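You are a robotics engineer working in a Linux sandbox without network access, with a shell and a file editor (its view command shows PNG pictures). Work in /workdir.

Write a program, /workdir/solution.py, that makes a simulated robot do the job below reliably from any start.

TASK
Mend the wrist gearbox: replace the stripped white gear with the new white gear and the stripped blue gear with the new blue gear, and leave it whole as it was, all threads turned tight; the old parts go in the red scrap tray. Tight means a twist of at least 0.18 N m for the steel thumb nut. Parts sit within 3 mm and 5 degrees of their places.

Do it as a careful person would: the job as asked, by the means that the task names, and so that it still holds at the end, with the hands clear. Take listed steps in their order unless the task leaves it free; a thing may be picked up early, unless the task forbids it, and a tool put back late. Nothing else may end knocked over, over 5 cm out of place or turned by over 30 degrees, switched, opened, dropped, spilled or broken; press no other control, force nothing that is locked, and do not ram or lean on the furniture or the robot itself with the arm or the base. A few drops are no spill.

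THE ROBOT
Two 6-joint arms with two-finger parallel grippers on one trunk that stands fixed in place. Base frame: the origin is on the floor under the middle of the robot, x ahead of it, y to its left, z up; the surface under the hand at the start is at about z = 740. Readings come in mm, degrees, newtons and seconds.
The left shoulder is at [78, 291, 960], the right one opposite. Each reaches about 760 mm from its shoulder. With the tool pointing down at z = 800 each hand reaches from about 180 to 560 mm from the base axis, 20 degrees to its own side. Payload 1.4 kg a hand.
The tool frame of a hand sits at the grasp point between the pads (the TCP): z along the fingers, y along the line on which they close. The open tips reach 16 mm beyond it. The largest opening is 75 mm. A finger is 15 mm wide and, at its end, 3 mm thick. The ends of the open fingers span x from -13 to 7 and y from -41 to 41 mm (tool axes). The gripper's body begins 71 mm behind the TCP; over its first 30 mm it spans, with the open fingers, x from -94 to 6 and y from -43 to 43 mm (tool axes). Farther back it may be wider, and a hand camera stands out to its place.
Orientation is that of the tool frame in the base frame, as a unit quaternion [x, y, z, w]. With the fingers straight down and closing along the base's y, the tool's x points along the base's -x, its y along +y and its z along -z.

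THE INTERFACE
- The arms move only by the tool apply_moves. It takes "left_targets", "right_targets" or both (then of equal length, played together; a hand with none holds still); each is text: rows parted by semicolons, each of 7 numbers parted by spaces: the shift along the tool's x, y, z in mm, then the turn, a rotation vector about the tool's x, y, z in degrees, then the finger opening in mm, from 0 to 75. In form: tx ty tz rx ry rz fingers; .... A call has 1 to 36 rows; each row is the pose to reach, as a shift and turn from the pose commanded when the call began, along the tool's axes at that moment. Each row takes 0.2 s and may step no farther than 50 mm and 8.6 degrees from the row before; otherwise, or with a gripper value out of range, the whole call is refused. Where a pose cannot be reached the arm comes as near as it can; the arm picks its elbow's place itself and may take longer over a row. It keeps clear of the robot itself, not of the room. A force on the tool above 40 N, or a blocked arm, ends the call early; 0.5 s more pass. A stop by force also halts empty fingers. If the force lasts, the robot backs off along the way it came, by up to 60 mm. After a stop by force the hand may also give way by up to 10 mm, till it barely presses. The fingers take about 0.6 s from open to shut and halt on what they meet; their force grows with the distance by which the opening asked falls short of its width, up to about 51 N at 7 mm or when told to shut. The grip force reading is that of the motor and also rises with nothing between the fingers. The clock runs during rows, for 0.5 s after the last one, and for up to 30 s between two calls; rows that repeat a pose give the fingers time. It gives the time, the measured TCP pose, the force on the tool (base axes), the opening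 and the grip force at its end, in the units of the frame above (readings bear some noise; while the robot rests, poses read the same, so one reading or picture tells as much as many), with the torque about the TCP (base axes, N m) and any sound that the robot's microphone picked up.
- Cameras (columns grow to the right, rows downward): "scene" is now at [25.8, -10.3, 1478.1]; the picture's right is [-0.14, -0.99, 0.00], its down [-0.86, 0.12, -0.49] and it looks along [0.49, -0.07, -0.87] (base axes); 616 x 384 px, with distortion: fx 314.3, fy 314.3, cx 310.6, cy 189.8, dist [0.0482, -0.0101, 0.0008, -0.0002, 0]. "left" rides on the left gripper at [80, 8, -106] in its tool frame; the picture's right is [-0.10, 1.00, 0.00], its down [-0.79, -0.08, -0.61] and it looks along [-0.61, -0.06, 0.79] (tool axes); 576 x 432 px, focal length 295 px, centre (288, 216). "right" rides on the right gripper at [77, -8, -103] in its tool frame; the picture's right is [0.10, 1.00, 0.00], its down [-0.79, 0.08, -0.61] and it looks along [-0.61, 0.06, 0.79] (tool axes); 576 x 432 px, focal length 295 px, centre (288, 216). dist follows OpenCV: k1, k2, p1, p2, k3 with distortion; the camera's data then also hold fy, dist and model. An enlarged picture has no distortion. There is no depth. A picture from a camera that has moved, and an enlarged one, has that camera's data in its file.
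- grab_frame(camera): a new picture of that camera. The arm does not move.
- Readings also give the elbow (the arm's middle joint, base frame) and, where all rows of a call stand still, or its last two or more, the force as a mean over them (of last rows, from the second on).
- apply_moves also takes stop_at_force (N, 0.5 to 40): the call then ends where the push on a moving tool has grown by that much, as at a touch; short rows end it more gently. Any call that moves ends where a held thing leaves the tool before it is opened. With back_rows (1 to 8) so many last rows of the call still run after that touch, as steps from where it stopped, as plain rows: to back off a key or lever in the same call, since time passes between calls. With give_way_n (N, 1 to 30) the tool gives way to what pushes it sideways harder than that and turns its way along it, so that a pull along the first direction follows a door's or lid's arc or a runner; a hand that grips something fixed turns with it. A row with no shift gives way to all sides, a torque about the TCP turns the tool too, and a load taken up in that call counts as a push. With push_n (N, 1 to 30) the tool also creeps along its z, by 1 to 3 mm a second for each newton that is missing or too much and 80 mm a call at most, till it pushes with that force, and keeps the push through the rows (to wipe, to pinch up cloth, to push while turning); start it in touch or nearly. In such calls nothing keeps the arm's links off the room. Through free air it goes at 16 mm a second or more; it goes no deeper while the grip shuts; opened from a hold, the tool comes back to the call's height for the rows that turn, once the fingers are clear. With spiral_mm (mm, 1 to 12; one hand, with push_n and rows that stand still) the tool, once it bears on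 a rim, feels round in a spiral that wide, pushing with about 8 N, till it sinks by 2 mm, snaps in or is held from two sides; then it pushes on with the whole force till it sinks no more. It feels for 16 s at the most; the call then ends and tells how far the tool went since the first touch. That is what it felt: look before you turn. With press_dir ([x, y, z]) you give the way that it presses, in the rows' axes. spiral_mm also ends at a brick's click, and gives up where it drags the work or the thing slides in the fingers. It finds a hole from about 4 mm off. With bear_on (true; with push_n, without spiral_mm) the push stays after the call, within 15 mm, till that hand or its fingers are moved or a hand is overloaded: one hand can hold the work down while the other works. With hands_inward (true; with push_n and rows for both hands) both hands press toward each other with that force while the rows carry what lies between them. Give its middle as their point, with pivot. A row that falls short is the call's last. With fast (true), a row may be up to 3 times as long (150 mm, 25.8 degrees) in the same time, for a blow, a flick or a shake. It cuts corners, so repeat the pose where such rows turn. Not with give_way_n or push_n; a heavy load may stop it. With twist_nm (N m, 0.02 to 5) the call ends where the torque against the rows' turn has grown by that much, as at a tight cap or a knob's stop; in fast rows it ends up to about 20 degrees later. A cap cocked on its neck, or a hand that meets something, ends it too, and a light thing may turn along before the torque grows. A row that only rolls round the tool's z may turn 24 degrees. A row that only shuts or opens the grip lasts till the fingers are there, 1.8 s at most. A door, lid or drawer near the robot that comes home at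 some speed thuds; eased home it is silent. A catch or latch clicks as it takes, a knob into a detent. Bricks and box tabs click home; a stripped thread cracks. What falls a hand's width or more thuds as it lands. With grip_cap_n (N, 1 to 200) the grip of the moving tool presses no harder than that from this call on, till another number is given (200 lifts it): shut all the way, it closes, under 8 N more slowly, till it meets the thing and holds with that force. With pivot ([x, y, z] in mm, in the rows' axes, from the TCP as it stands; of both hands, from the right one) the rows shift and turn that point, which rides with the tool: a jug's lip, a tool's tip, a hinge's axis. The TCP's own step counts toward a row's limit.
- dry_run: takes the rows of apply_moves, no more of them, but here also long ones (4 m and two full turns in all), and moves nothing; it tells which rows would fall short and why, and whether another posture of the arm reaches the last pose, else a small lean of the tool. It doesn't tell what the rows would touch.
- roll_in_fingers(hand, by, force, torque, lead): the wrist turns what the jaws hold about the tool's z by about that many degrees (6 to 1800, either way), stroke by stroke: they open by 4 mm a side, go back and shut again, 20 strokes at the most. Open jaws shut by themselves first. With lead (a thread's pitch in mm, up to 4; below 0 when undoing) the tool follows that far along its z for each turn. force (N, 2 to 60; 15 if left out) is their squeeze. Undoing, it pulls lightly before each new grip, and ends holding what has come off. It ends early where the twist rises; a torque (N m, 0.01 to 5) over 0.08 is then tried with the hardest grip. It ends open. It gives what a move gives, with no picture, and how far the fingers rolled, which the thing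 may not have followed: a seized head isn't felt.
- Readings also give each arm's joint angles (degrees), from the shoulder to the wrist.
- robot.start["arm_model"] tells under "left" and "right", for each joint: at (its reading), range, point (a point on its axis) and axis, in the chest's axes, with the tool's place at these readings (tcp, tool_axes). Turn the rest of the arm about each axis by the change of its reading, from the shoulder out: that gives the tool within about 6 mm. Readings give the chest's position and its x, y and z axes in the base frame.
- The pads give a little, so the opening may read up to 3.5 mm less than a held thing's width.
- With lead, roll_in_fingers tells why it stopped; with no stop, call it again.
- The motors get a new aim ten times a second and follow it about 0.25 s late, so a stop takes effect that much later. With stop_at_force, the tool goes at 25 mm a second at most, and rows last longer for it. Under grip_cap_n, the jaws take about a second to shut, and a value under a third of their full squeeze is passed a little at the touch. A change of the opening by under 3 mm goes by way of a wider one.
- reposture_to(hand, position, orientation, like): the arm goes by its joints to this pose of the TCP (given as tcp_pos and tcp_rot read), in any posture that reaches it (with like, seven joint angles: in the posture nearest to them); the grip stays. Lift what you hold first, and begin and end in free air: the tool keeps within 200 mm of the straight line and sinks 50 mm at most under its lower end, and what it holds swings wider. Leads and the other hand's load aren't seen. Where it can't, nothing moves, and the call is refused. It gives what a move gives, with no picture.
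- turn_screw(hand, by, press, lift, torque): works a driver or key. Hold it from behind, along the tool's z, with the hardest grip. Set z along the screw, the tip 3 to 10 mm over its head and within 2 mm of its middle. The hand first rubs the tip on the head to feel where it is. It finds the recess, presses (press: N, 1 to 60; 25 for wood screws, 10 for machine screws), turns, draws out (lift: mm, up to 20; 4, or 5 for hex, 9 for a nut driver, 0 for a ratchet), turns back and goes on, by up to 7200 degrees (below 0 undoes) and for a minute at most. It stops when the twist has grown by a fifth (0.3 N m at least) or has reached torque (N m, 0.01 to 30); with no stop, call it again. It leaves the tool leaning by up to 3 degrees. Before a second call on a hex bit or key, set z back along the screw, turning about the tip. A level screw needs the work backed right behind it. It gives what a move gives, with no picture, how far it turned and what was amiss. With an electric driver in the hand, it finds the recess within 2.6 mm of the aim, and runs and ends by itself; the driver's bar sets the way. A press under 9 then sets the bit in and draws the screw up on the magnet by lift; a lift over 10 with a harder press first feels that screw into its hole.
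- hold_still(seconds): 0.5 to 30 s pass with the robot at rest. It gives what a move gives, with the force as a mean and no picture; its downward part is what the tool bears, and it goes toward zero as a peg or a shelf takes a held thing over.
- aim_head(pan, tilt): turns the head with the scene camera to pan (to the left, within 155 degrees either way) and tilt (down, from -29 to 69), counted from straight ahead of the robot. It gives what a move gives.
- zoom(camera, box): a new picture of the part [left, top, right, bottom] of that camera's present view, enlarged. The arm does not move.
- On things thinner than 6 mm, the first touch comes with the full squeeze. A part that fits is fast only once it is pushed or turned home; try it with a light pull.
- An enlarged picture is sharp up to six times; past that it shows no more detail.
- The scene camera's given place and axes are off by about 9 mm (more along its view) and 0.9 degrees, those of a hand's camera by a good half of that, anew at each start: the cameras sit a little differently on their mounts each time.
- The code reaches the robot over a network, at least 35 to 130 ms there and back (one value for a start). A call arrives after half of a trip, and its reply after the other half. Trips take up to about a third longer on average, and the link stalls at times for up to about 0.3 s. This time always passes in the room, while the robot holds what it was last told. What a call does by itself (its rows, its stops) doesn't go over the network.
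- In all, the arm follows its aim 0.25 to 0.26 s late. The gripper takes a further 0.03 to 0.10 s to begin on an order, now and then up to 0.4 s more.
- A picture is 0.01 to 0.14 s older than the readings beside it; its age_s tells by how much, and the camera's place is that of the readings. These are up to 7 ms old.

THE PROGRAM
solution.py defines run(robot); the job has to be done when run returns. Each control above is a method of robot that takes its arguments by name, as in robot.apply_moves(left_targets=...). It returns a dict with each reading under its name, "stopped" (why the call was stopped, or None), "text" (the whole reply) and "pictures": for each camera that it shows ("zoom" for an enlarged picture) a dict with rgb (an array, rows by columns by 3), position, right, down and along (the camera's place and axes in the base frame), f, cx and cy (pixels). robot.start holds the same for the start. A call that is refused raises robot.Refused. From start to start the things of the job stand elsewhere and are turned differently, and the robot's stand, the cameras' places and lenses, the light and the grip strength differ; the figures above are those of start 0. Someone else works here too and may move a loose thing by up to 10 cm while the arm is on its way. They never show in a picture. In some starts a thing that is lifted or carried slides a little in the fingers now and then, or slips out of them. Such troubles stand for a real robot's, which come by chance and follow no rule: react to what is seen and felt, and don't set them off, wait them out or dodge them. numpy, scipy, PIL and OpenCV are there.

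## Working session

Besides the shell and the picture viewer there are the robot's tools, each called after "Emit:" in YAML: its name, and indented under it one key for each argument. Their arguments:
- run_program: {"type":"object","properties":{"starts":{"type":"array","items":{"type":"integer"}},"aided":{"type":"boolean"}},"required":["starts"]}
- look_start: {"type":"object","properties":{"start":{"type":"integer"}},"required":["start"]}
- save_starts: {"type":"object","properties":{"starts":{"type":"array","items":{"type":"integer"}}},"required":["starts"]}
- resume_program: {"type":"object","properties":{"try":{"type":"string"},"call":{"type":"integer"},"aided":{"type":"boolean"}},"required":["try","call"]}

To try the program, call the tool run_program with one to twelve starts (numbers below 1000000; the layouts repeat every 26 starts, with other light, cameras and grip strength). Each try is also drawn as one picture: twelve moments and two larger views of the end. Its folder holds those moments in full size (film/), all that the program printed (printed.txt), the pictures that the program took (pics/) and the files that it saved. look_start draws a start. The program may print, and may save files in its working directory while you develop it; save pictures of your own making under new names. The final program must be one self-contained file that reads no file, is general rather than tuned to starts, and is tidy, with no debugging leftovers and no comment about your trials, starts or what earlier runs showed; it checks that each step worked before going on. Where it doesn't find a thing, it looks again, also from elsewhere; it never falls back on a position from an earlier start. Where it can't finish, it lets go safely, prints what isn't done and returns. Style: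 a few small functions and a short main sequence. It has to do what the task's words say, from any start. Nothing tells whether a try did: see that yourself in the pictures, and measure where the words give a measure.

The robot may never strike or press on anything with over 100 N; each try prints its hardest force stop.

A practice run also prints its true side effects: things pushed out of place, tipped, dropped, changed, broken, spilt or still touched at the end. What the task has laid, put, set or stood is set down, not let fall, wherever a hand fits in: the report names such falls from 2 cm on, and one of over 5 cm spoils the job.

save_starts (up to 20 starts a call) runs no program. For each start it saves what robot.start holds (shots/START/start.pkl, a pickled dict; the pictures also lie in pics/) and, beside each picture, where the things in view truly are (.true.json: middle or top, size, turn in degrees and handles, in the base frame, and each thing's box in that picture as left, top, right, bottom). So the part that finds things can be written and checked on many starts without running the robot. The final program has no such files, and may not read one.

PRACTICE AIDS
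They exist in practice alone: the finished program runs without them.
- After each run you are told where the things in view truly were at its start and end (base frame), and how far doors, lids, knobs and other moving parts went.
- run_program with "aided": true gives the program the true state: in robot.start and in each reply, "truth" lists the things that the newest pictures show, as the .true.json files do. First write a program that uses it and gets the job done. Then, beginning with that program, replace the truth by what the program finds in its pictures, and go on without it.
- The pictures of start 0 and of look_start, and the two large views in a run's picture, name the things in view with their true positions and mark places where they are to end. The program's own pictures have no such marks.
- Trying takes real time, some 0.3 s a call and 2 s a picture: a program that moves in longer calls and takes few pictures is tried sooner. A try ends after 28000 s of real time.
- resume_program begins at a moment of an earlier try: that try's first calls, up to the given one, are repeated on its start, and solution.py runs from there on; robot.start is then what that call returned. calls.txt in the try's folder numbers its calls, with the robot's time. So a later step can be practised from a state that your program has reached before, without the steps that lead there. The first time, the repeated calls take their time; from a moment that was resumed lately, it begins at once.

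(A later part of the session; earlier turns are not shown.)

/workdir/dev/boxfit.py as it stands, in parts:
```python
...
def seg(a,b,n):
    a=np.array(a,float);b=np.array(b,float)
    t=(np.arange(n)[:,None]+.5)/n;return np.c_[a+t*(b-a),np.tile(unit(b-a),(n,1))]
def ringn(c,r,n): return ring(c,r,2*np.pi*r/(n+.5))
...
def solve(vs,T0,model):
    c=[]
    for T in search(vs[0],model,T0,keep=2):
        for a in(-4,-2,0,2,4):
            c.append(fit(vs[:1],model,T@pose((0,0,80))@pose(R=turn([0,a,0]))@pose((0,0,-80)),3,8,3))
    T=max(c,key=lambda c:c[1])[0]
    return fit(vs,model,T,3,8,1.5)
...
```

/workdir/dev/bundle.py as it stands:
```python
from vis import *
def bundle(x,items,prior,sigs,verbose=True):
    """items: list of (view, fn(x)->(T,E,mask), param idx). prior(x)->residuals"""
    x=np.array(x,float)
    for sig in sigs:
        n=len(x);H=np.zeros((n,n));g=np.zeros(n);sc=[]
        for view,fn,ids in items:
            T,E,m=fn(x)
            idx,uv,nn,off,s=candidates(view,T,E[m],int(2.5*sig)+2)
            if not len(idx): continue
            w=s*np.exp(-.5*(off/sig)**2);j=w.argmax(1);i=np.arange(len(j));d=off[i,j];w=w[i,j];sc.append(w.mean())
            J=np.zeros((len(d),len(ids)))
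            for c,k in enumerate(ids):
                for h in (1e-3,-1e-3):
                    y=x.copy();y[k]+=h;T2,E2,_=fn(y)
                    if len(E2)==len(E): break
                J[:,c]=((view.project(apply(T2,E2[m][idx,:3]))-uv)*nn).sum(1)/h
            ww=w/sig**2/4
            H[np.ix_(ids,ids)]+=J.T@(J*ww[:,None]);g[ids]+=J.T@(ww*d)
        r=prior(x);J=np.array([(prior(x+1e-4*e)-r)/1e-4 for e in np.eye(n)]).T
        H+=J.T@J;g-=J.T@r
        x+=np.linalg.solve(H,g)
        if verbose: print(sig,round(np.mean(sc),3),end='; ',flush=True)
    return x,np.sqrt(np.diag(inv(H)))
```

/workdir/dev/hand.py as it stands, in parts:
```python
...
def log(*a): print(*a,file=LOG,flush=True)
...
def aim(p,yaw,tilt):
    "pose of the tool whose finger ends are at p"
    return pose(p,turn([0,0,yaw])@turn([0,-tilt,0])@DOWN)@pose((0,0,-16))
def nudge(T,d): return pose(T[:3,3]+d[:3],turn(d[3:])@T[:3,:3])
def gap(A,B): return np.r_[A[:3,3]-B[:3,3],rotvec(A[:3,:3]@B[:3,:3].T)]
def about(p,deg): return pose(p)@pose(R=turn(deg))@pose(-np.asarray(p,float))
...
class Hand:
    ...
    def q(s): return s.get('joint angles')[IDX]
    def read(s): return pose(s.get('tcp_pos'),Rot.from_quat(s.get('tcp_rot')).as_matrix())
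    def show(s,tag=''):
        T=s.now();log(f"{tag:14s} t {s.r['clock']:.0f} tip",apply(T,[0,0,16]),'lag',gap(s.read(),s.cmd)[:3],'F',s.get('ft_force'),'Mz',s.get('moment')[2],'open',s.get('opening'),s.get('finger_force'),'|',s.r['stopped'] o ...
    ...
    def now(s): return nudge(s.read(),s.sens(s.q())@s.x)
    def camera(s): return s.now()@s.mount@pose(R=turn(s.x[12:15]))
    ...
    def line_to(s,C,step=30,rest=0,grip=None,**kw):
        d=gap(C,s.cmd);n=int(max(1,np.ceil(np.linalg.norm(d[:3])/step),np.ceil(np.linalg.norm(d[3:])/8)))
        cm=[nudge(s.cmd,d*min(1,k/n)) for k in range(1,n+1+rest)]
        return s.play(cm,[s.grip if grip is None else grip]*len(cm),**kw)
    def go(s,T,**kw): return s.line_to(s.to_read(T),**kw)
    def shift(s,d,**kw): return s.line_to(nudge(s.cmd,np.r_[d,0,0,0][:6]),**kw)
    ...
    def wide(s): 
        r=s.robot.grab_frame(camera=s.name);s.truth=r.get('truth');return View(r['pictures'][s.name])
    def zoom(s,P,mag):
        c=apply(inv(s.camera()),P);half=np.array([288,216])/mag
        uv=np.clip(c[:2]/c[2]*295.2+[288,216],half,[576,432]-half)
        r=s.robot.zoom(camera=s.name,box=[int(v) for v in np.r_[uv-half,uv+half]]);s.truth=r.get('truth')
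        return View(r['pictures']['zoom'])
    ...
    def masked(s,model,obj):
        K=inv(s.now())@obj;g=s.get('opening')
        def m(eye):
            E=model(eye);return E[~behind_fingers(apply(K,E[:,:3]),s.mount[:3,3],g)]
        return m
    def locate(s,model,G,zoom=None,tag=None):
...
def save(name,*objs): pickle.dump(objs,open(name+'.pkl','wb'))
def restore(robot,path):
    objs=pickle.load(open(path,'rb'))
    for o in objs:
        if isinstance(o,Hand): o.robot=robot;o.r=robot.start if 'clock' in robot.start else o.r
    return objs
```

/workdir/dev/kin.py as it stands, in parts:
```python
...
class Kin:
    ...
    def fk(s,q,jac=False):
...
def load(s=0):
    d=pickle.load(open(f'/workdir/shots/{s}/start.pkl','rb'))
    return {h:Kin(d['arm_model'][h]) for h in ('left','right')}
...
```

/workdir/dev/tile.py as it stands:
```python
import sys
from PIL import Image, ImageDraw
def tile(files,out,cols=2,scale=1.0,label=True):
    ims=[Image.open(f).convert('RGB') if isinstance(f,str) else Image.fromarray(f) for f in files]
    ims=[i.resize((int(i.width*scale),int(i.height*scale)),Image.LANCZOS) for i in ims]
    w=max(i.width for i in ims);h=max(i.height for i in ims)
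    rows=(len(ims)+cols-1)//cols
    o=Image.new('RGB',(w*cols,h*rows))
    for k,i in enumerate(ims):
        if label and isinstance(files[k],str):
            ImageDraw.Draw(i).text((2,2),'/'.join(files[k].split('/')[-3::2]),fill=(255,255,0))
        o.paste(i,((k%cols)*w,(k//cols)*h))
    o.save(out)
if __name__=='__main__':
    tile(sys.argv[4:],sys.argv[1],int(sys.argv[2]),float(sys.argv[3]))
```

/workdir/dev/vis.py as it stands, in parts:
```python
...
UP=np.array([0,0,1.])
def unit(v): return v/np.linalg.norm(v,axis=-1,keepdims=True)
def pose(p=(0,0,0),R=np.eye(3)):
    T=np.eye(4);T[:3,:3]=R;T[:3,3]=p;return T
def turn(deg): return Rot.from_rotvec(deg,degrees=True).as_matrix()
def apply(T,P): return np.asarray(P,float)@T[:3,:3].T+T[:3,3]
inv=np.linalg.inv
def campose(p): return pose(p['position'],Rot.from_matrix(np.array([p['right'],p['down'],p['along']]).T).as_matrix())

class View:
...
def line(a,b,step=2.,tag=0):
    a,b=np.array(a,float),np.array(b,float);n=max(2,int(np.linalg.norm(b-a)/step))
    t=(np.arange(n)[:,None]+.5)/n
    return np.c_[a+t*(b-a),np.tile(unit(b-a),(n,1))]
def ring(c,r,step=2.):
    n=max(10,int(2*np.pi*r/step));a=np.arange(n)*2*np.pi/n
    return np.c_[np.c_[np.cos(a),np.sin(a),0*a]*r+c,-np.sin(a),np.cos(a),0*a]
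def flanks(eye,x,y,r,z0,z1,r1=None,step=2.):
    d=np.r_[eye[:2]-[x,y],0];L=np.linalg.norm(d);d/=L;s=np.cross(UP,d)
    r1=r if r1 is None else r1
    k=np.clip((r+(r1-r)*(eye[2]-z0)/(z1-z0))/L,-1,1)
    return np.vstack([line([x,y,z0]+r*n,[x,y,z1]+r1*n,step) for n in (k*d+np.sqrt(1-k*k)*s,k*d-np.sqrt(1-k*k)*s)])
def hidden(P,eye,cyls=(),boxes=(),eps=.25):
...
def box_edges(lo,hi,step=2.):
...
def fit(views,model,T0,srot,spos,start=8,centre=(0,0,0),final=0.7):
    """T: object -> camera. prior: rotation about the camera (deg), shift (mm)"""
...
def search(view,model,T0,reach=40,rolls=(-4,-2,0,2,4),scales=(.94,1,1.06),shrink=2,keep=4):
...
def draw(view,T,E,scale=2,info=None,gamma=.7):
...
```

```bash
cd /workdir; cat > dev/barefit.py <<'EOF'
import sys;sys.path.insert(0,'/workdir/dev')
from vis import *
from bundle import bundle
from tile import tile
import pickle,time,os
from boxfit import seg,ringn
np.set_printoptions(precision=2,suppress=True,linewidth=200)
P0=dict(post=7,postz=80,stud=2.9,studz0=98,studz=100,studt=1.8,shaft=2.9,shz0=84,shz=88,sht=1,colr=5,c1=59,c2=50,c3=41,lx=-30.4,ly0=10.2,ly1=-71,lz0=6,lz1=26.3,
 brassr=12,hubr=6,hubz=79,pinr=3,pinz=49,backx=30,backz=39,posty=88)
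names=list(P0)
def fl(eye,x,y,r,z0,z1,r1=None,n=10): return flanks(eye,x,y,r,z0,z1,r1,step=np.hypot(z1-z0,0 if r1 is None else r1-r)/(n+.5))
def model_full(eye,p,gears):
    E=[];tags=[];cyl=[]
    def add(t,e): E.append(e);tags.extend([t]*len(e))
    for s in(-1,1):
        y=p['posty']*s
        add('post',fl(eye,0,y,p['post'],41,79,n=18));add('posttop',ringn((0,y,p['postz']),p['post'],22));add('postfoot',ringn((0,y,40),p['post'],22))
        add('stud',fl(eye,0,y,p['stud'],81,97));add('studcone',ringn((0,y,p['studz0']),p['stud'],12));add('studtop',ringn((0,y,p['studz']),p['studt'],8))
        cyl+=[(0,y,p['post'],40,p['postz']),(0,y,p['stud'],80,p['studz0'])]
    for y,c,h in((-31.5,'c1','brassr'),(0,'c2','hubr'),(31.5,'c3','hubr')):
        add('shaft',fl(eye,0,y,p['shaft'],80 if gears else P0[c]+1,83,n=2 if gears else 14));add('cone',fl(eye,0,y,p['shaft'],p['shz0'],p['shz'],p['sht'],n=3))
        add('shtop',ringn((0,y,p['shz']),p['sht'],5))
        cyl+=[(0,y,p['shaft'],40,p['shz0'])]
        if gears:
            add('hubtop',ringn((0,y,p['hubz']),p[h],20));add('hub',fl(eye,0,y,p[h],69,78,n=5));cyl+=[(0,y,p[h],60,p['hubz']),(0,y,23,P0[c],P0[c]+8)]
        else:
            add('coltop',ringn((0,y,p[c]),p['colr'],16));add('colfoot',ringn((0,y,40),p['colr'],16));cyl+=[(0,y,p['colr'],40,p[c])]
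            if c!='c3': add('col',fl(eye,0,y,p['colr'],41,P0[c]-1,n=6))
    add('pin',ringn((0,63,p['pinz']),p['pinr'],10))
    L=[(p['lx'],p[a],p[b]) for a,b in(('ly0','lz0'),('ly1','lz0'),('ly1','lz1'),('ly0','lz1'))]
    for i in range(4): add('label%d'%i,seg(L[i-1],L[i],[10,30][i%2]))
    add('back',seg((p['backx'],-95,p['backz']),(p['backx'],45,p['backz']),40))
    E=np.vstack(E)
    m=~hidden(E[:,:3],eye,cyl,[((-27,-101,2),(27,101,37))])
    return E,m,np.array(tags)
if __name__=='__main__':
    D=[]
    for tag,T,pics,_,_ in pickle.load(open('runs/012_start0/shots.pkl','rb')):
        vs=[View(p) for p in pics];g=tag=='gears'
        def model(eye,g=g):
            E,m,_=model_full(eye,P0,g);return E[m]
        T2,sc,info=fit(vs,model,T,1,2,3)
        D.append(dict(vs=vs,T=T2,T0=T,sc=sc,g=g,model=model))
    print(np.array([d['sc'] for d in D]))
    n=len(names);x=np.r_[[P0[k] for k in names],np.zeros(6*len(D))];x0=x.copy();items=[]
    for k,d in enumerate(D):
        def fn(x,d=d,k=k):
            z=x[n+6*k:n+6*k+6];T=pose(z[:3],turn(z[3:]))@d['T']
            E,m,_=model_full(inv(d['T'])[:3,3],dict(zip(names,x)),d['g']);return T,E,m
        d['fn']=fn
        for v in d['vs']: items.append((v,fn,list(range(n))+list(range(n+6*k,n+6*k+6))))
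    sd=np.r_[[.02 if k in('postz','posty','lx','ly0','ly1','lz0','lz1') else 1.5 for k in names],np.ones(6*len(D))*3]
    x,s=bundle(x,items,lambda x:(x-x0)/sd,[3,2,1.5,1,1])
    print();print({k:(round(float(a),2),round(float(b),2)) for k,a,b in zip(names,x,s)})
    P0.update(zip(names,x));st={}
    for d in D:
        T,sc,info=fit(d['vs'],d['model'],d['fn'](x)[0],3,8,1.5)
        E,m,tags=model_full(inv(T)[:3,3],P0,d['g']);tags=tags[m]
        if len(tags)==len(info['E']):
            v,idx,dd,w=info['res'][-1]
            for t,a in zip(tags[idx],w): st.setdefault(str(t),[]).append(a)
        d['im']=draw(d['vs'][1],T,info['E'],1.5,info)
        tip=np.array([80,8,-106]);tipc=np.array([0,-10,145.])
        print(round(sc,2),apply(inv(T),tipc)-apply(inv(d['T0']),tipc),Rot.from_matrix((inv(T)@d['T0'])[:3,:3]).as_rotvec(degrees=True))
    print({k:round(float(np.mean(v)),2) for k,v in st.items()})
    tile([D[i]['im'] for i in (1,6,8,12)],'dev/t.png',2)
EOF
python3 dev/barefit.py
```

```text
[0.57 0.53 0.55 0.58 0.45 0.54 0.57 0.52 0.53 0.55 0.49 0.53 0.55 0.53 0.52]
3 0.808; 2 0.778; 1.5 0.742; 1 0.669; 1 0.678; 
{'post': (6.92, 0.02), 'postz': (79.99, 0.02), 'stud': (2.95, 0.03), 'studz0': (98.28, 0.1), 'studz': (99.84, 0.09), 'studt': (1.9, 0.06), 'shaft': (3.0, 0.02), 'shz0': (85.25, 0.16), 'shz': (88.45, 0.08), 'sht': (1.38, 0.03), 'colr': (5.49, 0.02), 'c1': (58.74, 0.13), 'c2': (49.83, 0.14), 'c3': (40.91, 0.15), 'lx': (-30.42, 0.02), 'ly0': (10.2, 0.02), 'ly1': (-71.0, 0.02), 'lz0': (6.0, 0.02), 'lz1': (26.3, 0.02), 'brassr': (11.93, 0.05), 'hubr': (6.62, 0.03), 'hubz': (79.18, 0.09), 'pinr': (3.31, 0.07), 'pinz': (49.14, 0.13), 'backx': (29.77, 0.17), 'backz': (39.77, 0.23), 'posty': (87.99, 0.02)}
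0.68 [-0.01 -1.35  0.04] [-0.01  0.4  -0.18]
0.62 [ 0.57  0.32 -0.48] [-0.01 -0.28  0.1 ]
0.64 [ 0.01 -0.72 -0.11] [-0.1  -0.2  -0.31]
0.71 [-0.12 -1.87 -0.79] [-0.09  0.24 -0.16]
0.6 [-0.04 -0.71 -2.38] [-0.58 -0.32 -0.05]
0.64 [-0.55  1.21 -1.67] [ 0.23 -0.87 -0.06]
0.71 [ 0.61  0.04 -0.35] [0.04 0.12 0.02]
0.59 [ 0.26 -0.29 -0.54] [-0.   -0.44 -0.12]
0.66 [-0.19 -0.54 -0.01] [-0.3  -0.51 -0.16]
0.71 [-0.09 -1.78 -0.27] [-0.04  0.15 -0.18]
0.57 [-0.41 -0.51 -1.01] [-0.2  -0.22 -0.04]
0.59 [ 0.17  1.11 -2.68] [-0.26 -0.41 -0.17]
0.61 [ 0.64 -0.05 -0.63] [-0.19 -0.21 -0.17]
0.68 [-0.11 -0.55 -0.15] [-0.09 -0.05 -0.05]
0.67 [ 0.54 -0.29 -0.86] [ 0.02 -0.01 -0.02]
{'shaft': 0.75, 'cone': 0.59, 'shtop': 0.59, 'hubtop': 0.75, 'hub': 0.75, 'pin': 0.75, 'label2': 0.2, 'label3': 0.74, 'back': 0.46, 'post': 0.77, 'posttop': 0.79, 'postfoot': 0.64, 'stud': 0.6, 'studcone': 0.54, 'studtop': 0.72, 'label0': 0.08, 'label1': 0.83, 'coltop': 0.71, 'colfoot': 0.71, 'col': 0.82}
```

View /workdir/dev/t.png

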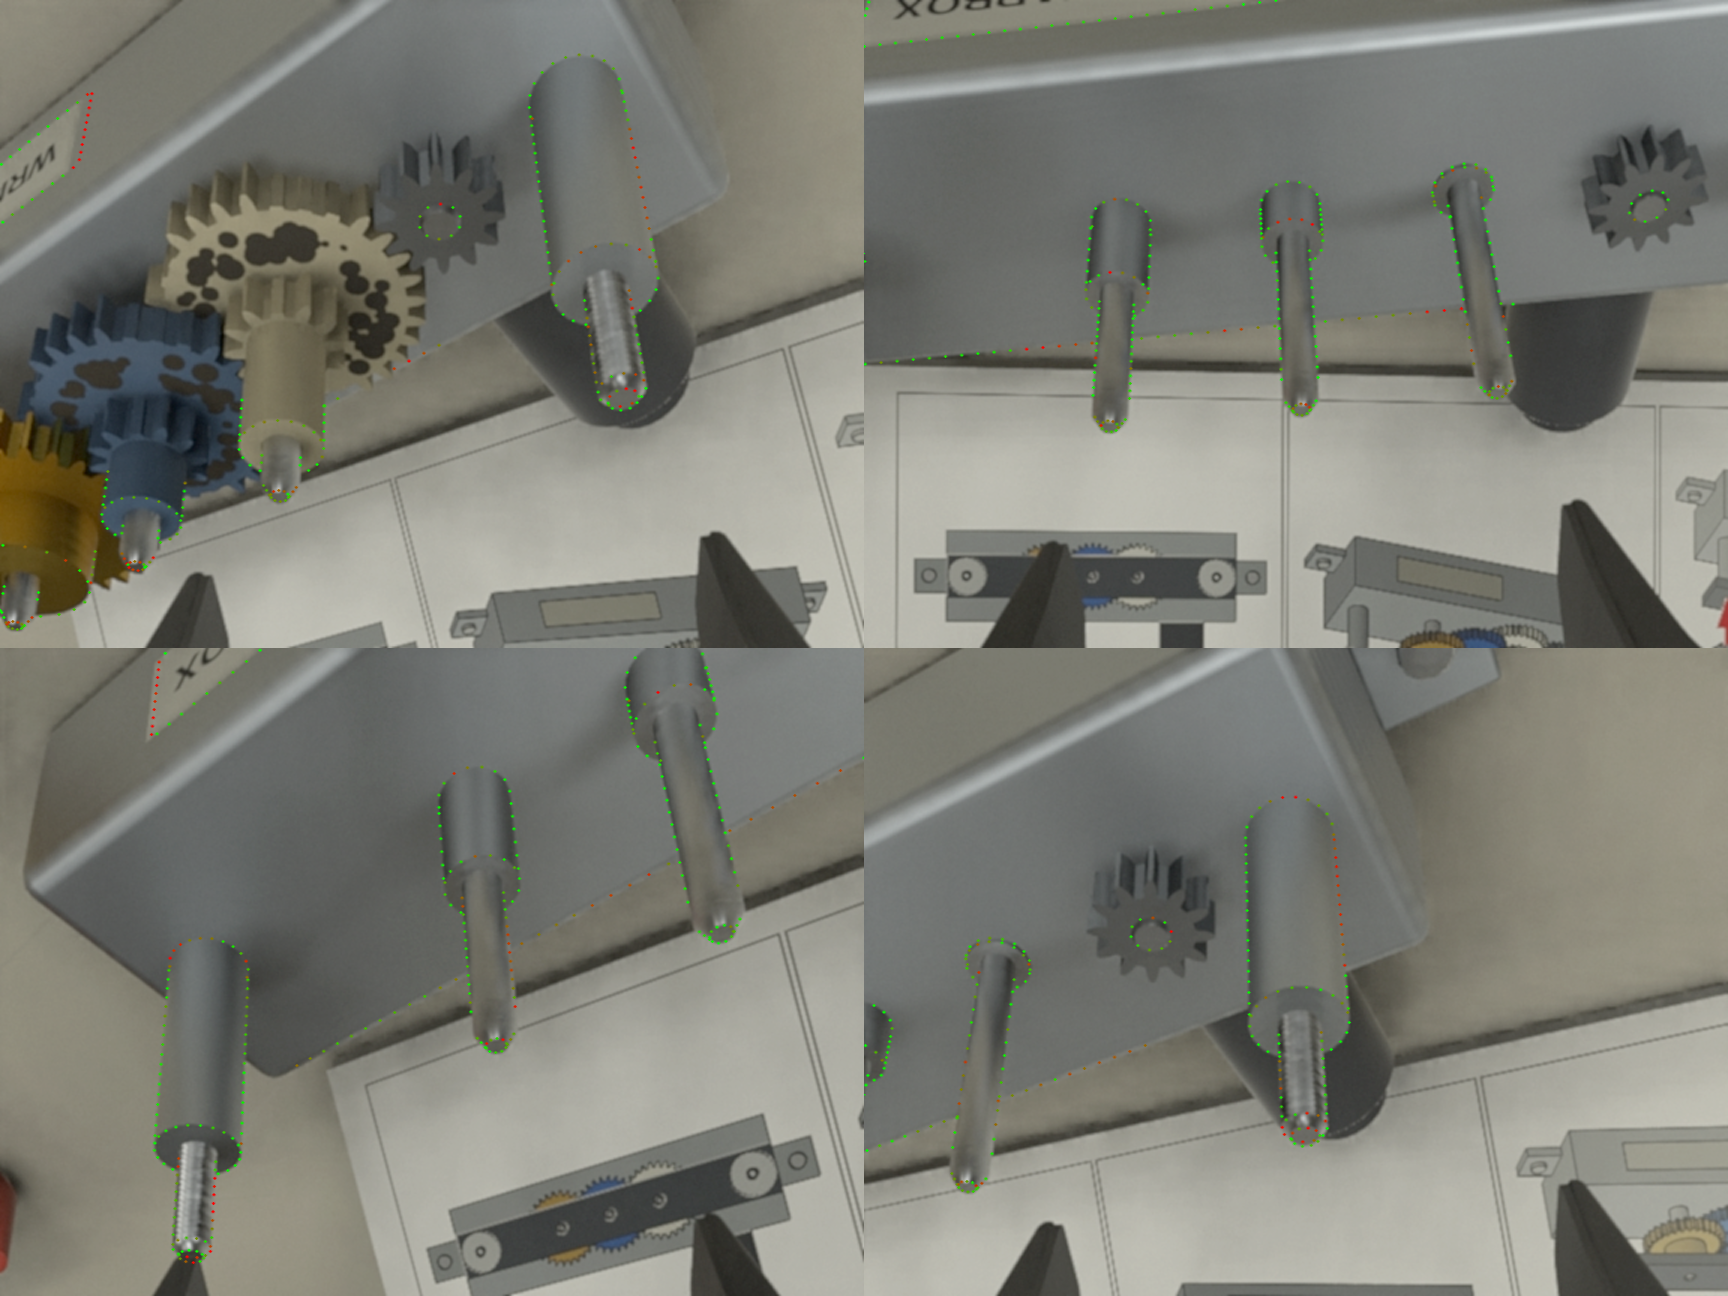

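```bash
cd /workdir; sed -i "s/'postz','posty','lx','ly0','ly1','lz0','lz1')/'postz','posty','lx')/; s/ly0=10.2,ly1=-71/ly0=9.2,ly1=-72/" dev/barefit.py; python3 dev/barefit.py | grep "{"; python3 -c "
import pickle;print(pickle.load(open('dev/P.pkl','rb')))"; cat runs/012_start0/log.txt | grep -v turned | tail -75 | cut -c1-200; ls runs/012_start0/film; cat runs/012_start0/pics/291_zoom.json
```

```text
{'post': (6.92, 0.02), 'postz': (80.0, 0.02), 'stud': (2.95, 0.03), 'studz0': (98.24, 0.1), 'studz': (99.86, 0.09), 'studt': (1.89, 0.06), 'shaft': (3.0, 0.02), 'shz0': (85.3, 0.16), 'shz': (88.49, 0.08), 'sht': (1.38, 0.03), 'colr': (5.49, 0.02), 'c1': (58.75, 0.13), 'c2': (49.82, 0.15), 'c3': (40.9, 0.16), 'lx': (-30.42, 0.02), 'ly0': (9.17, 0.21), 'ly1': (-72.31, 0.18), 'lz0': (5.95, 0.23), 'lz1': (26.31, 0.14), 'brassr': (11.93, 0.05), 'hubr': (6.62, 0.03), 'hubz': (79.21, 0.09), 'pinr': (3.3, 0.07), 'pinz': (49.13, 0.13), 'backx': (29.78, 0.18), 'backz': (39.74, 0.24), 'posty': (88.0, 0.02)}
{'postfoot': 0.63, 'shaft': 0.75, 'cone': 0.6, 'shtop': 0.6, 'hubtop': 0.75, 'hub': 0.75, 'pin': 0.74, 'label3': 0.76, 'back': 0.47, 'post': 0.77, 'posttop': 0.79, 'stud': 0.61, 'studcone': 0.53, 'studtop': 0.72, 'label0': 0.22, 'label1': 0.87, 'label2': 0.66, 'coltop': 0.7, 'colfoot': 0.7, 'col': 0.82}
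{'nutz0': np.float64(92.6579007585503), 'nutz1': np.float64(102.97899385684481), 'nutr': np.float64(12.924399941858516), 'bore': np.float64(3.1301566663851466), 'post': np.float64(6.941752423752965), 'hole': np.float64(3.5086546720726126), 'lx': np.float64(-31.228622314222672), 'ly0': np.float64(10.115529111000187), 'ly1': np.float64(-70.60037457734963), 'lz0': np.float64(8.219014624715344), 'lz1': np.float64(28.18603866087195), 'lugy': np.float64(123.49146843126103), 'lugx': np.float64(11.085002894811707), 'lugz': np.float64(6.699915923321284), 'bolty': np.float64(114.02635225654511), 'boltr': np.float64(4.567015395445474), 'boltz': np.float64(8.92863521295041), 'footx': np.float64(-30.63613283575387), 'footz': np.float64(6.698130455880188), 'barx': np.float64(14.829596722021076), 'bary': np.float64(101.88227412388213), 'barz': np.float64(79.90160832918767), 'casex': np.float64(30.0), 'casez': np.float64(40.0)}
  locate a spread 5.0 score 0.47 moved [-0.4  1.3 -1.7  0.3  0.2  0. ] left [-0.1 -0.2  0.1  0.1 -0.  -0. ]
  locate b spread 6.1 score 0.85 moved [ 0.3  0.2  0.7 -0.  -0.   0.1] left [-0.1  0.6  0.5  0.  -0.1 -0. ]
above          t 206 tip [489.3 -38.1 851.3] lag [-1.1  0.6  1.5] F [-3.7  2.3 -0.4] Mz -0.01 open 43.7 0.1 | 
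at             t 208 tip [488.6 -36.9 835.5] lag [-1.4  1.1  1. ] F [ 1.9 -0.8  0.6] Mz -0.03 open 43.7 0.0 | 
7.629444360733032
7.890776634216309
8.847887754440308
8.414734840393066
7.31148099899292
9.376095056533813
7.687222480773926
7.441546678543091
7.406261920928955
6.672251224517822
6.287561655044556
6.964386940002441
7.046003341674805
7.010433673858643
7.08910059928894
6.953829288482666
6.779352188110352
7.094315767288208
7.3674702644348145
pull           t 298 tip [487.6 -37.8 839.9] lag [0. 0. 0.] F [ 3.1 -5.6  2. ] Mz -0.02 open 24.8 51.4 | stopped in row 1 (left hand): the force on the tool changed by as much as was asked; the comman
8.638523578643799
pull           t 304 tip [488.  -38.6 840.2] lag [0. 0. 0.] F [ 4.3 -4.1  1.4] Mz -0.03 open 24.8 51.0 | stopped in row 1 (left hand): the force on the tool changed by as much as was asked; the comman
8.613016366958618
pull           t 309 tip [489.4 -38.7 847.8] lag [-0.5 -0.4 -0.8] F [-1.6  2.2 -1.9] Mz -0.02 open 24.3 50.7 | 
2200
over           t 313 tip [390.2  81.3 755.9] lag [0.2 1.3 1.4] F [-1.1  0.7  1.1] Mz 0.02 open 24.3 50.8 | 
touch          t 315 tip [390.4  80.4 747.9] lag [0. 0. 0.] F [-0.4  0.1  2.3] Mz -0.01 open 24.3 51.3 | stopped in row 5 (left hand): the force on the tool changed by as much as was asked; the comman
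[([388.0, 128.0, 747.0], -104.0, 0), ([392.0, 82.0, 747.0], -96.0, 0)]
  locate c spread 2.5 score 0.79 moved [ 0.5  0.5  0.3 -0.  -0.   0.2] left [-0.   0.   0.3  0.1  0.   0. ]
  locate d spread 2.3 score 0.79 moved [-0.1 -0.2  0.1 -0.  -0.  -0. ] left [ 0.  -0.   0.1  0.   0.  -0. ]
above          t 322 tip [491.3  50.  836.2] lag [1.7 0.4 1.9] F [-0.3 -1.1  0.9] Mz 0.02 open 50.2 0.0 | 
at             t 324 tip [490.8  51.  821.7] lag [0.7 1.  1.2] F [ 0.5 -0.5  1.2] Mz 0.01 open 50.2 0.1 | 
shut           t 325 tip [490.4  51.  821.2] lag [0.4 1.  0.7] F [-3.   1.4 -0.7] Mz -0.02 open 29.7 51.0 | 
lift           t 326 tip [490.2  51.  825.3] lag [ 0.2  1.  -2.2] F [-0.3 -0.6 -2.2] Mz 0.0 open 29.7 51.4 | 
[([490.0, 50.0, 827.0], -90.0, 0)]
lift           t 327 tip [488.6  49.8 832.7] lag [-1.5  0.  -1.8] F [ 2.5 -0.5 -2. ] Mz -0.01 open 29.7 51.8 | 
[([489.0, 51.0, 834.0], -90.0, 0)]
lift           t 329 tip [489.4  50.6 838.9] lag [-0.7  0.8 -2.6] F [-0.7  1.  -3.3] Mz -0.02 open 29.7 51.2 | 
[([490.0, 50.0, 841.0], -90.0, 0)]
lift           t 330 tip [488.8  49.8 843.9] lag [-1.3  0.1 -4.6] F [-3.3  1.3 -3.4] Mz 0.05 open 29.7 50.7 | 
[([490.0, 50.0, 846.0], -90.0, 0)]
over           t 334 tip [339.6  50.7 749.3] lag [-0.4  0.7  0.4] F [-0.3 -0.8  0.1] Mz 0.03 open 29.7 50.9 | 
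touch          t 336 tip [339.8  51.  744.3] lag [0. 0. 0.] F [-1.9  0.6  1.4] Mz 0.02 open 29.7 51.1 | stopped in row 4 (left hand): the force on the tool changed by as much as was asked; the command
[([340.0, 51.0, 744.0], -90.0, 0)]
at             t 359 tip [491.9  17.1 810.7] lag [ 1.8 -1.2  1.7] F [-0.6 -0.1  2.5] Mz -0.04 open 39.8 0.1 | 
shut           t 360 tip [491.5  18.1 810.6] lag [ 1.5 -0.2  1.6] F [-1.   0.8  2. ] Mz 0.03 open 22.9 51.0 | 
lift           t 361 tip [491.2  17.1 821.8] lag [ 1.1 -1.1 -2.2] F [ 0.1  1.1 -1.8] Mz -0.01 open 22.9 51.0 | 
lift           t 362 tip [491.1  16.7 835.8] lag [ 1.  -1.3 -3.1] F [-0.1 -0.5 -2.6] Mz -0.01 open 22.9 50.6 | 
lift           t 364 tip [488.   18.8 849.7] lag [-2.   0.9 -4.2] F [ 1.3 -0.2 -2.3] Mz -0.02 open 22.9 50.6 | 
[([487.0, 21.0, 847.0], -90.0, 1)]
over           t 368 tip [429.6 -68.2 757.6] lag [-0.5  1.8 -0.5] F [-0.2 -1.   0.7] Mz 0.05 open 22.9 51.0 | 
touch          t 369 tip [430.1 -69.5 752.8] lag [0. 0. 0.] F [-0.4  0.9  0.2] Mz 0.0 open 22.7 50.3 | stopped in row 5 (left hand): the force on the tool changed by as much as was asked; the commande
[([429.0, -67.0, 750.0], -111.0, 0)]
at             t 376 tip [491.4  49.2 810. ] lag [ 1.4 -0.6  1. ] F [-0.9  0.5  1.4] Mz -0.03 open 23.8 0.0 | 
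shut           t 378 tip [491.7  48.4 810.4] lag [ 1.7 -1.4  1.4] F [-0.1  0.7  1.4] Mz -0.01 open 11.2 50.9 | 
lift           t 379 tip [491.4  48.5 823. ] lag [ 1.3 -1.1 -0.9] F [-2.   0.6 -1.6] Mz 0.0 open 11.2 50.7 | 
lift           t 380 tip [492.   48.8 836.6] lag [ 2.  -0.7 -2.2] F [-0.1 -1.1 -2.6] Mz -0.02 open 11.2 50.5 | 
lift           t 381 tip [490.7  49.3 850.7] lag [ 0.6 -0.  -3.1] F [ 0.3  0.3 -1. ] Mz 0.01 open 11.2 50.4 | 
[([489.0, 51.0, 844.0], -88.0, 0)]
over           t 386 tip [ 400.7 -131.9  767.2] lag [ 0.6 -1.9 -0.7] F [ 0.  -0.7  0.8] Mz -0.01 open 11.2 51.0 | 
touch          t 387 tip [ 399.9 -131.   762.5] lag [0. 0. 0.] F [ 1.8 -2.5 -0.3] Mz 0.05 open 11.2 51.0 | stopped in row 4 (left hand): the force on the tool changed by as much as was asked; the comm
[([398.0, -128.0, 755.0], -108.0, 0)]
at             t 395 tip [489.6  81.7 807.6] lag [-0.4  0.2  1.7] F [0.2 1.1 0.6] Mz 0.0 open 24.1 0.1 | 
shut           t 396 tip [489.3  80.9 806.7] lag [-0.6 -0.6  0.8] F [-2.5  1.4  0.7] Mz -0.01 open 11.5 50.8 | 
lift           t 397 tip [489.6  81.7 819.5] lag [-0.3  0.4 -1.4] F [ 0.6 -0.4 -0.9] Mz -0.03 open 11.5 50.9 | 
lift           t 399 tip [489.8  82.  835.1] lag [-0.2  0.9 -0.7] F [ 0.2  0.5 -1.6] Mz 0.0 open 11.5 51.0 | 
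lift           t 400 tip [490.1  81.5 850.1] lag [ 0.1  0.6 -0.6] F [ 0.  -0.6 -1.4] Mz 0.04 open 11.5 50.5 | 
[([490.0, 82.0, 843.0], -91.0, 0)]
over           t 405 tip [ 339.7 -130.9  776.2] lag [-0.3 -0.8  3.3] F [0.  0.  1.2] Mz 0.0 open 11.3 50.7 | 
touch          t 406 tip [ 340.8 -129.9  767.9] lag [0. 0. 0.] F [-3.   3.1 -0.4] Mz 0.02 open 11.3 50.3 | stopped in row 5 (left hand): the force on the tool changed by as much as was asked; the comm
[([341.0, -129.0, 759.0], -110.0, 0)]
00_82s.png
01_103s.png
02_116s.png
03_137s.png
04_166s.png
05_186s.png
06_220s.png
07_247s.png
08_290s.png
09_342s.png
10_380s.png
11_431s.png
{"position": [341.1, 2.5, 860.0], "right": [0.7035, 0.7066, 0.0763], "down": [0.2913, -0.3847, 0.8758], "along": [0.6483, -0.5939, -0.4765], "f": 885.5, "cx": 267.0, "cy": 393.0, "age_s": 0.124}
```

```bash
cd /workdir; cat > dev/parts.py <<'EOF'
from vis import *
TOOTH=dict(r0=-1.8,r1=0,r2=1.5,w0=1.1,w1=.85,w2=.25)
def teeth(eye,n,z0,z1,p=TOOTH):
    R=.75*n;prof=np.array([[R+p['r0'],p['w0']],[R+p['r1'],p['w1']],[R+p['r2'],p['w2']]])
    a,b=prof[:-1],prof[1:]
    one=np.c_[(a+b)/2,[z1,z1],unit(b-a),[0,0]]
    one=np.vstack([one,one*[1,-1,1,1,-1,1],[prof[2,0],0,z1,0,1,0]])
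    out=[]
    for k in range(n):
        M=turn([0,0,360*k/n]);out.append(np.c_[one[:,:3]@M.T,one[:,3:]@M.T])
        M=turn([0,0,360*(k+.5)/n]);out.append([np.r_[M@[prof[0,0],0,z1],M[:,1]]])
    return np.vstack(out)
def lathe(eye,stack,x=0,y=0):
    E=[]
    for r,z0,z1 in stack: E+=[ring((x,y,z1),r,1.5),flanks(eye,x,y,r,z0,z1,step=1.5)]
    return E,[(x,y,r,z0,z1) for r,z0,z1 in stack]
GEAR=dict(white=(6.6,17,38),blue=(6.6,17,29),brass=(12,8,20))
def gear_model(kind,p=TOOTH,full=False):
    def m(eye):
        r,z0,h=GEAR[kind]
        E,cyl=lathe(eye,[(r,z0,h)]);E+=[ring((0,0,h),3.15,1.5),teeth(eye,30,0,p.get('wz',8),p)]
        if z0>8: cyl+=[(0,0,10.5,8,z0)]
        E=np.vstack(E);k=~hidden(E[:,:3],eye,cyl)
        return (E,k) if full else E[k]
    return m
def nut_model(eye):
    E,cyl=lathe(eye,[(12.95,4.7,15)]);E=np.vstack(E+[ring((0,0,15),3.1,1.5),ring((0,0,4.7),12.95,1.5)])
    return E[~hidden(E[:,:3],eye,cyl)]
EOF
cat > dev/gearfit.py <<'EOF'
import sys;sys.path.insert(0,'/workdir/dev')
from parts import *
from bundle import bundle
from tile import tile
import json,time
from PIL import Image
np.set_printoptions(precision=2,suppress=True,linewidth=200)
def lp(f):
    p=json.load(open(f+'.json'));p['rgb']=np.array(Image.open(f+'.png').convert('RGB'));return p
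P='runs/012_start0/pics/'
D=[]
for f,kind,c in(('291','brass',(429,-67,740)),('283','brass',(487,21,837)),('309','blue',(398,-128,740)),('301','blue',(489,51,829.5)),('327','white',(341,-129,740)),('318','white',(490,82,824))):
    p=lp(P+f+'_zoom');v=View(p);T0=inv(campose(p))@pose(c);m=gear_model(kind);t=time.time()
    cand=[]
    for ph in(0,3,6,9):
        for T in search(v,m,T0@pose(R=turn([0,0,ph])),90,(0,),(.92,.96,1,1.04,1.08),keep=2): cand.append(fit([v],m,T,6,5,3,T[:3,3]))
    T,sc,info=max(cand,key=lambda c:c[1]);print(f,np.array(sorted(c[1] for c in cand)),time.time()-t)
    D.append(dict(v=v,T=T,kind=kind))
names=list(TOOTH)+['wz'];n=len(names);x=np.r_[list(TOOTH.values()),8,np.zeros(6*len(D))];x0=x.copy();items=[]
for k,d in enumerate(D):
    def fn(x,d=d,k=k):
        z=x[n+6*k:n+6*k+6];T=d['T']@pose(z[:3],turn(z[3:]))
        E,m=gear_model(d['kind'],dict(zip(names,x)),True)(inv(d['T'])[:3,3]);return T,E,m
    d['fn']=fn;items.append((d['v'],fn,list(range(n))+list(range(n+6*k,n+6*k+6))))
sd=np.r_[[.01 if k=='r1' else .3 for k in names],np.ones(6*len(D))*3]
x,s=bundle(x,items,lambda x:(x-x0)/sd,[2,1.5,1,1,1])
print();print({k:(round(float(a),2),round(float(b),2)) for k,a,b in zip(names,x,s)})
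ims=[]
for d in D:
    T,sc,info=fit([d['v']],gear_model(d['kind'],dict(zip(names,x))),d['fn'](x)[0],3,3,1.5,d['T'][:3,3]);print(sc,np.sqrt(np.diag(info['cov']))*[57,57,57,1,1,1])
    ims.append(draw(d['v'],T,info['E'],1.5,info)[:500,150:720])
tile(ims,'dev/t.png',3)
EOF
python3 dev/gearfit.py
```

```text
291 [0.28 0.29 0.29 0.31 0.36 0.39 0.72 0.72] 0.3795461654663086
283 [0.27 0.28 0.28 0.35 0.36 0.36 0.56 0.56] 0.3827176094055176
309 [0.24 0.25 0.29 0.3  0.32 0.66 0.66 0.67] 0.3794984817504883
301 [0.21 0.24 0.25 0.29 0.29 0.31 0.5  0.5 ] 0.3666844367980957
327 [0.21 0.21 0.26 0.27 0.28 0.28 0.29 0.3 ] 0.3651759624481201
318 [0.21 0.23 0.25 0.27 0.29 0.31 0.35 0.54] 0.387622594833374
2 0.734; 1.5 0.721; 1 0.676; 1 0.678; 1 0.681; 
{'r0': (-1.83, 0.07), 'r1': (0.0, 0.01), 'r2': (1.38, 0.07), 'w0': (1.12, 0.18), 'w1': (0.99, 0.18), 'w2': (0.37, 0.18), 'wz': (7.79, 0.07)}
0.8298205611906602 [0.15 0.17 0.09 0.04 0.05 0.24]
0.6514843680830249 [0.2  0.24 0.1  0.06 0.04 0.3 ]
0.7751810036599174 [0.14 0.15 0.09 0.05 0.06 0.23]
0.5864766428251437 [0.16 0.21 0.11 0.06 0.04 0.28]
0.7693755159718015 [0.13 0.14 0.07 0.05 0.06 0.21]
0.6122271497109365 [0.15 0.2  0.1  0.06 0.05 0.24]
```

View /workdir/dev/t.png

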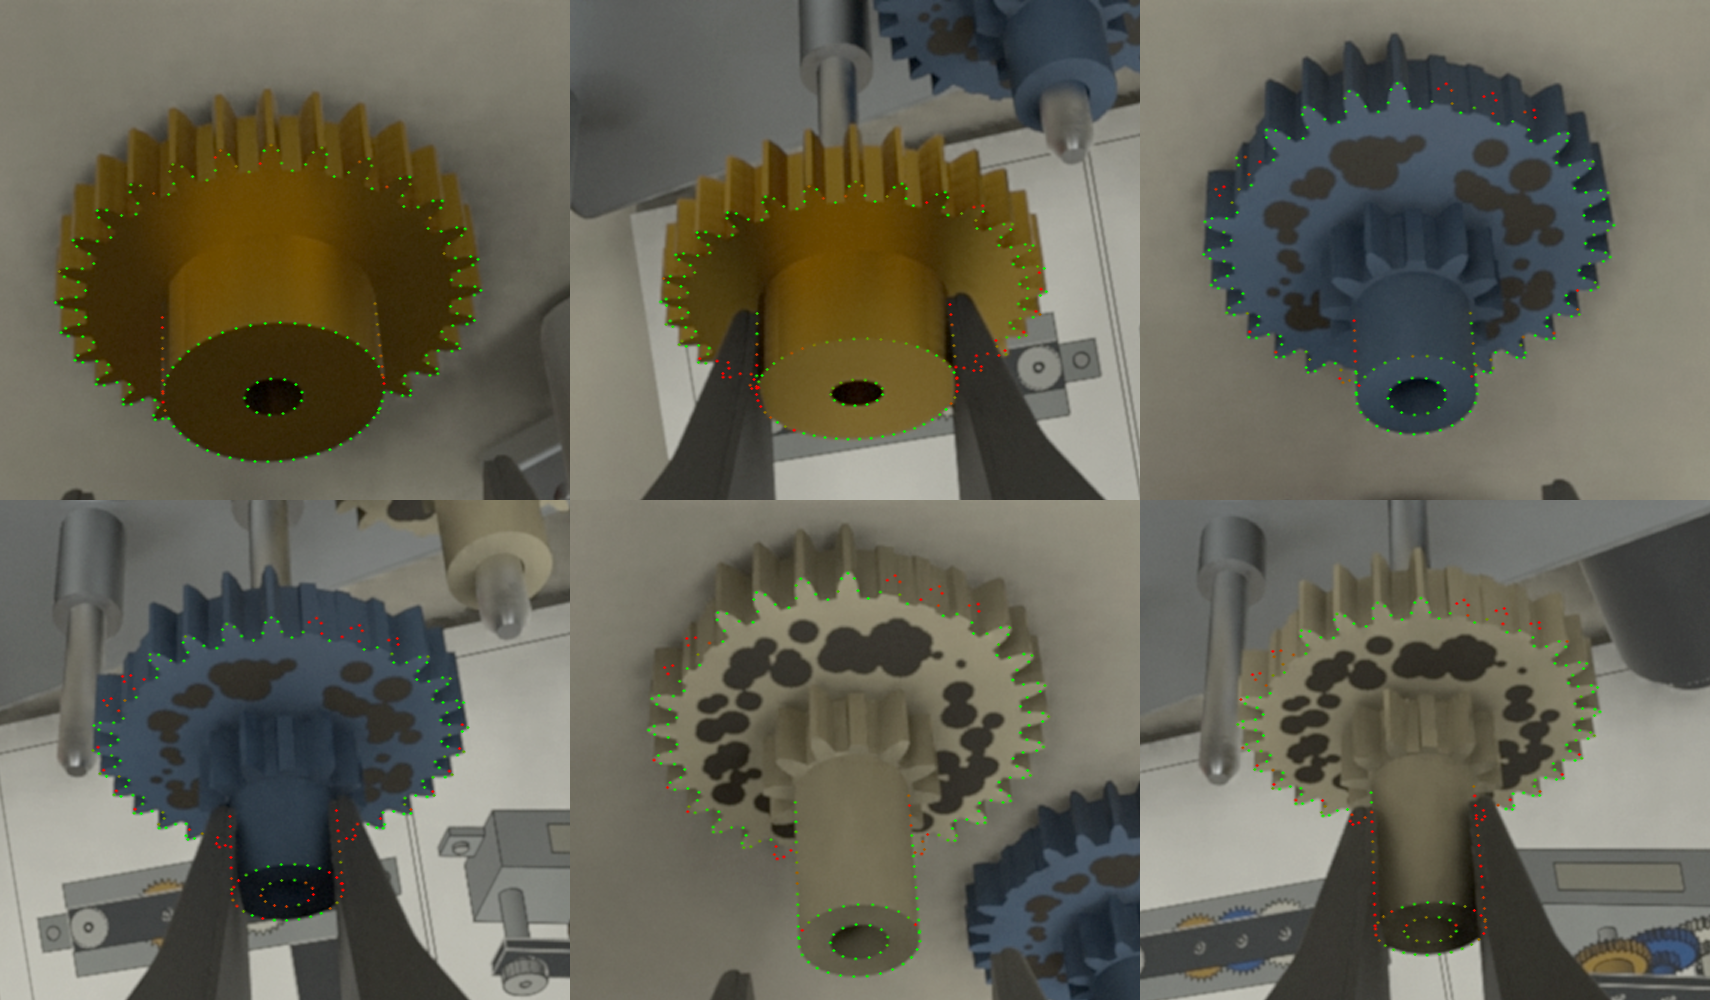

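```bash
cd /workdir; tail -3 runs/012_start0/calls.txt | cut -c1-200; cat > dev/model.py <<'EOF'
from vis import *
SHAFT=dict(brass=(-31.5,59),blue=(0,50),white=(31.5,41))
GEAR=dict(white=(6.6,17,38),blue=(6.6,17,29),brass=(12,8,20))
def teeth(z):
    prof=np.array([[20.7,1.1],[22.5,.95],[23.9,.35]]);a,b=prof[:-1],prof[1:]
    one=np.c_[(a+b)/2,[z,z],unit(b-a),[0,0]]
    one=np.vstack([one,one*[1,-1,1,1,-1,1],[23.9,0,z,0,1,0],[20.6,2.16,z,-.1,1,0]])
    return np.vstack([(one.reshape(-1,3)@turn([0,0,12*k]).T).reshape(-1,6) for k in range(30)])
T8,T0=teeth(7.9),teeth(0)
T0=T0[np.hypot(T0[:,0],T0[:,1])>23]
def lathe(eye,stack,y=0,step=1.5):
    E=[]
    for r,z0,z1 in stack: E+=[ring((0,y,z1),r,step),flanks(eye,0,y,r,z0,z1,step=step)]
    return E,[(0,y,r,z0,z1) for r,z0,z1 in stack]
def gear_model(kind):
    def m(eye):
        r,z0,h=GEAR[kind]
        E,cyl=lathe(eye,[(r,z0,h)]);E+=[ring((0,0,h),3.15,1.5),T8,T0[unit(T0[:,:2])@unit(eye[:2]-T0[:,:2]).mean(0)>.7]]
        if z0>8: cyl+=[(0,0,10.5,8,z0)]
        E=np.vstack(E)
        return E[~hidden(E[:,:3],eye,cyl)]
    return m
def nut_model(eye):
    E,cyl=lathe(eye,[(12.95,4.7,15)]);E=np.vstack(E+[ring((0,0,15),3.1,1.5),ring((0,0,4.7),12.95,1.5)])
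    return E[~hidden(E[:,:3],eye,cyl)]
def bar_model(eye):
    B=((-14.9,-101.9,0),(14.9,101.9,8))
    E=np.vstack([box_edges(*B,3)]+[ring((0,y,8),3.5,1.5) for y in(-88,-31.5,0,31.5,88)])
    return E[~hidden(E[:,:3],eye,(),[B])]
def box_model(bar=True,nuts=(-1,1),gears=tuple(SHAFT),held=()):
    def m(eye):
        E=[];cyl=list(held);boxes=[((-27,-101,2),(29,101,39))]
        if bar:
            B=((-14.9,-101.9,80),(14.9,101.9,88));E+=[box_edges(*B,3)];boxes+=[B]
            E+=[ring((0,y,88),3.5) for y in(-31.5,0,31.5)]
        for s in(-1,1):
            y=88*s
            if s in nuts:
                E+=[ring((0,y,103),12.95),ring((0,y,92.7),12.95),ring((0,y,103),3.1)];cyl+=[(0,y,12.95,92.7,103)]
            else:
                E+=[flanks(eye,0,y,2.95,81,98),ring((0,y,99.9),1.9,1.5)];cyl+=[(0,y,2.95,80,98.3)]
            E+=[flanks(eye,0,y,6.95,40,80),ring((0,y,80),6.95),ring((0,y,40),6.95),line((-10,s*123.7,5.5),(10,s*123.7,5.5)),ring((0,s*114,8.5),4.55)]
            cyl+=[(0,y,6.95,40,80)]
        for k,(y,z) in SHAFT.items():
            if k in gears:
                r,z0,h=GEAR[k];e,c=lathe(eye,[(r,z+z0,79.1)],y,2);E+=e;cyl+=c+[(0,y,23.5,z,z+8),(0,y,10.5,z,z+z0)]
            else:
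                e,c=lathe(eye,[(5.5,40,z-.15)],y,2);E+=e+[ring((0,y,40),5.5)];cyl+=c
            E+=[flanks(eye,0,y,3,z,85.3),flanks(eye,0,y,3,85.3,88.5,1.4,1),ring((0,y,88.5),1.4)];cyl+=[(0,y,3,40,85.3)]
        L=[(-30.4,9.2,6),(-30.4,-72.2,6),(-30.4,-72.2,26.3),(-30.4,9.2,26.3)]
        if eye[0]<-70: E+=[line(L[i-1],L[i],2.5) for i in range(4)]
        E=np.vstack(E)
        return E[~hidden(E[:,:3],eye,cyl,boxes)]
    return m
EOF
cat >> dev/hand.py <<'EOF'
def see(H,model,guess,spins=(0,),mag=2.5,reach=60,tag=None,h=10):
    v=H.zoom(apply(guess,[0,0,h]),mag);C=H.camera();m=H.masked(model,guess);cand=[]
    for ph in spins:
        for T in search(v,m,inv(C)@guess@pose(R=turn([0,0,ph])),reach,(0,),(.94,.97,1,1.03,1.06),keep=2):
            cand.append(fit([v],H.masked(model,C@T),T,3,5,3,T[:3,3]))
    T,sc,info=max(cand,key=lambda c:c[1])
    if tag: cv2.imwrite(f'dbg_{tag}.png',draw(v,T,info['E'],1.5,info)[...,::-1])
    P=C@T;log('  see',tag,'score %.2f'%sc,P[:3,3],'lean',np.degrees(P[:2,2]))
    return P,sc
def upright(P):
    "turn about the part's origin that makes it upright"
    return about(P[:3,3],np.degrees(np.cross(P[:3,2],UP)))
def settle(H,target,K,drops=(9,6,4,3,3,3,3),tol=.35):
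    "target: tool pose; integral correction"
    H.go(nudge(target,np.r_[0,0,drops[0]+4,0,0,0]),step=10);last=drops[0]+4
    for i,dz in enumerate(drops):
        want=nudge(target,np.r_[0,0,last,0,0,0]);e=gap(want@K,H.now()@K)
        J=H.kin.fk(H.q(),True)[2];lag=gap(H.read(),H.cmd)
        log('   err',e,'jlag',np.round(np.degrees(np.linalg.solve(J,np.r_[lag[:3],np.radians(lag[3:])]))*100))
        if last==drops[-1] and np.hypot(*e[:2])<tol and np.abs(e[3:]).max()<.4: break
        H.line_to(nudge(H.cmd,gap(want,H.now())+np.r_[0,0,dz-last,0,0,0]),rest=1);last=dz
EOF
cat > solution.py <<'EOF'
import sys,os,time
sys.path.insert(0,'/workdir/dev')
from hand import *
from model import *
def tr(H,n): return [(t['centre'],t['yaw'],t['tilt']) for t in H.truth if n==t['name'] and 'centre' in t]
def run(robot):
    H,G=restore(robot,'/workdir/runs/012_start0/s5.pkl')
    H.cmd=H.read();gears=[]
    for kind,name,p,zg in(('white','white gear',(495,230,740),25),('blue','blue gear',(401,212,740),19),('brass','brass gear',(429,-67,740),10)):
        y,seat=SHAFT[kind];gm=gear_model(kind);yaw=-20
        H.go(aim([p[0],p[1],880],yaw,22),grip=44);H.go(aim([p[0],p[1],800],yaw,22),rest=1)
        P,sc=see(H,gm,pose(p),(0,3,6,9),tag=kind+'0');log(tr(H,name))
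        T=upright(P)@P
        H.go(aim(P[:3,3]+[0,0,zg],yaw,22),step=8,rest=1);H.shift([0,0,0],grip=0);H.show('shut')
        K=inv(H.now())@P
        H.shift([0,0,110])
        H.go(aim(apply(G,[0,y,88.5+zg+16]),yaw,22),rest=1)
        P,sc=see(H,gm,H.now()@K,(0,4,8),reach=30,tag=kind+'1');log(tr(H,name));K=inv(H.now())@P
        c=apply(inv(G),P[:3,3])
        H.locate(box_model(False,(),gears,[(c[0],c[1],24,c[2],c[2]+8)]),G,(apply(G,[0,y,70]),1.7),kind+'2')
        P=H.now()@K;log('part',P[:3,3],tr(H,name))
        target=pose(apply(G,[0,y,88.5])-P[:3,3])@upright(P)@H.now()
        settle(H,target,K);H.wide();log('part',(H.now()@K)[:3,3],tr(H,name))
        def st(tag):
            H.show(tag);P=H.now()@K;H.wide();log('      part',apply(inv(G),P[:3,3]),tr(H,name));return P[2,3]-740
        H.shift([0,0,-15],stop_at_force=8,step=3);z=st('down')
        if z>84:
            H.shift([0,0,0],push_n=8,spiral_mm=4,press_dir=list(H.cmd[:3,:3].T@-UP),rest=2);log(H.r['text']);H.cmd=H.read();z=st('spiral')
        for k in range(8):
            H.shift([0,0,seat-z-3],stop_at_force=8,step=3);z=st('down')
            if z<seat+2: break
            if z<seat+10:
                H.line_to(about(apply(G,[0,y,0]),[0,0,3])@H.cmd);z=st('turn')
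        H.shift([0,0,0],grip=24 if kind!='brass' else 40);H.shift([0,0,50]);st('open')
        gears.append(kind);save('s_'+kind,H,G)
EOF
```

```text
309 431.0 s apply_moves
310 431.1 s grab_frame
311 431.2 s zoom
```

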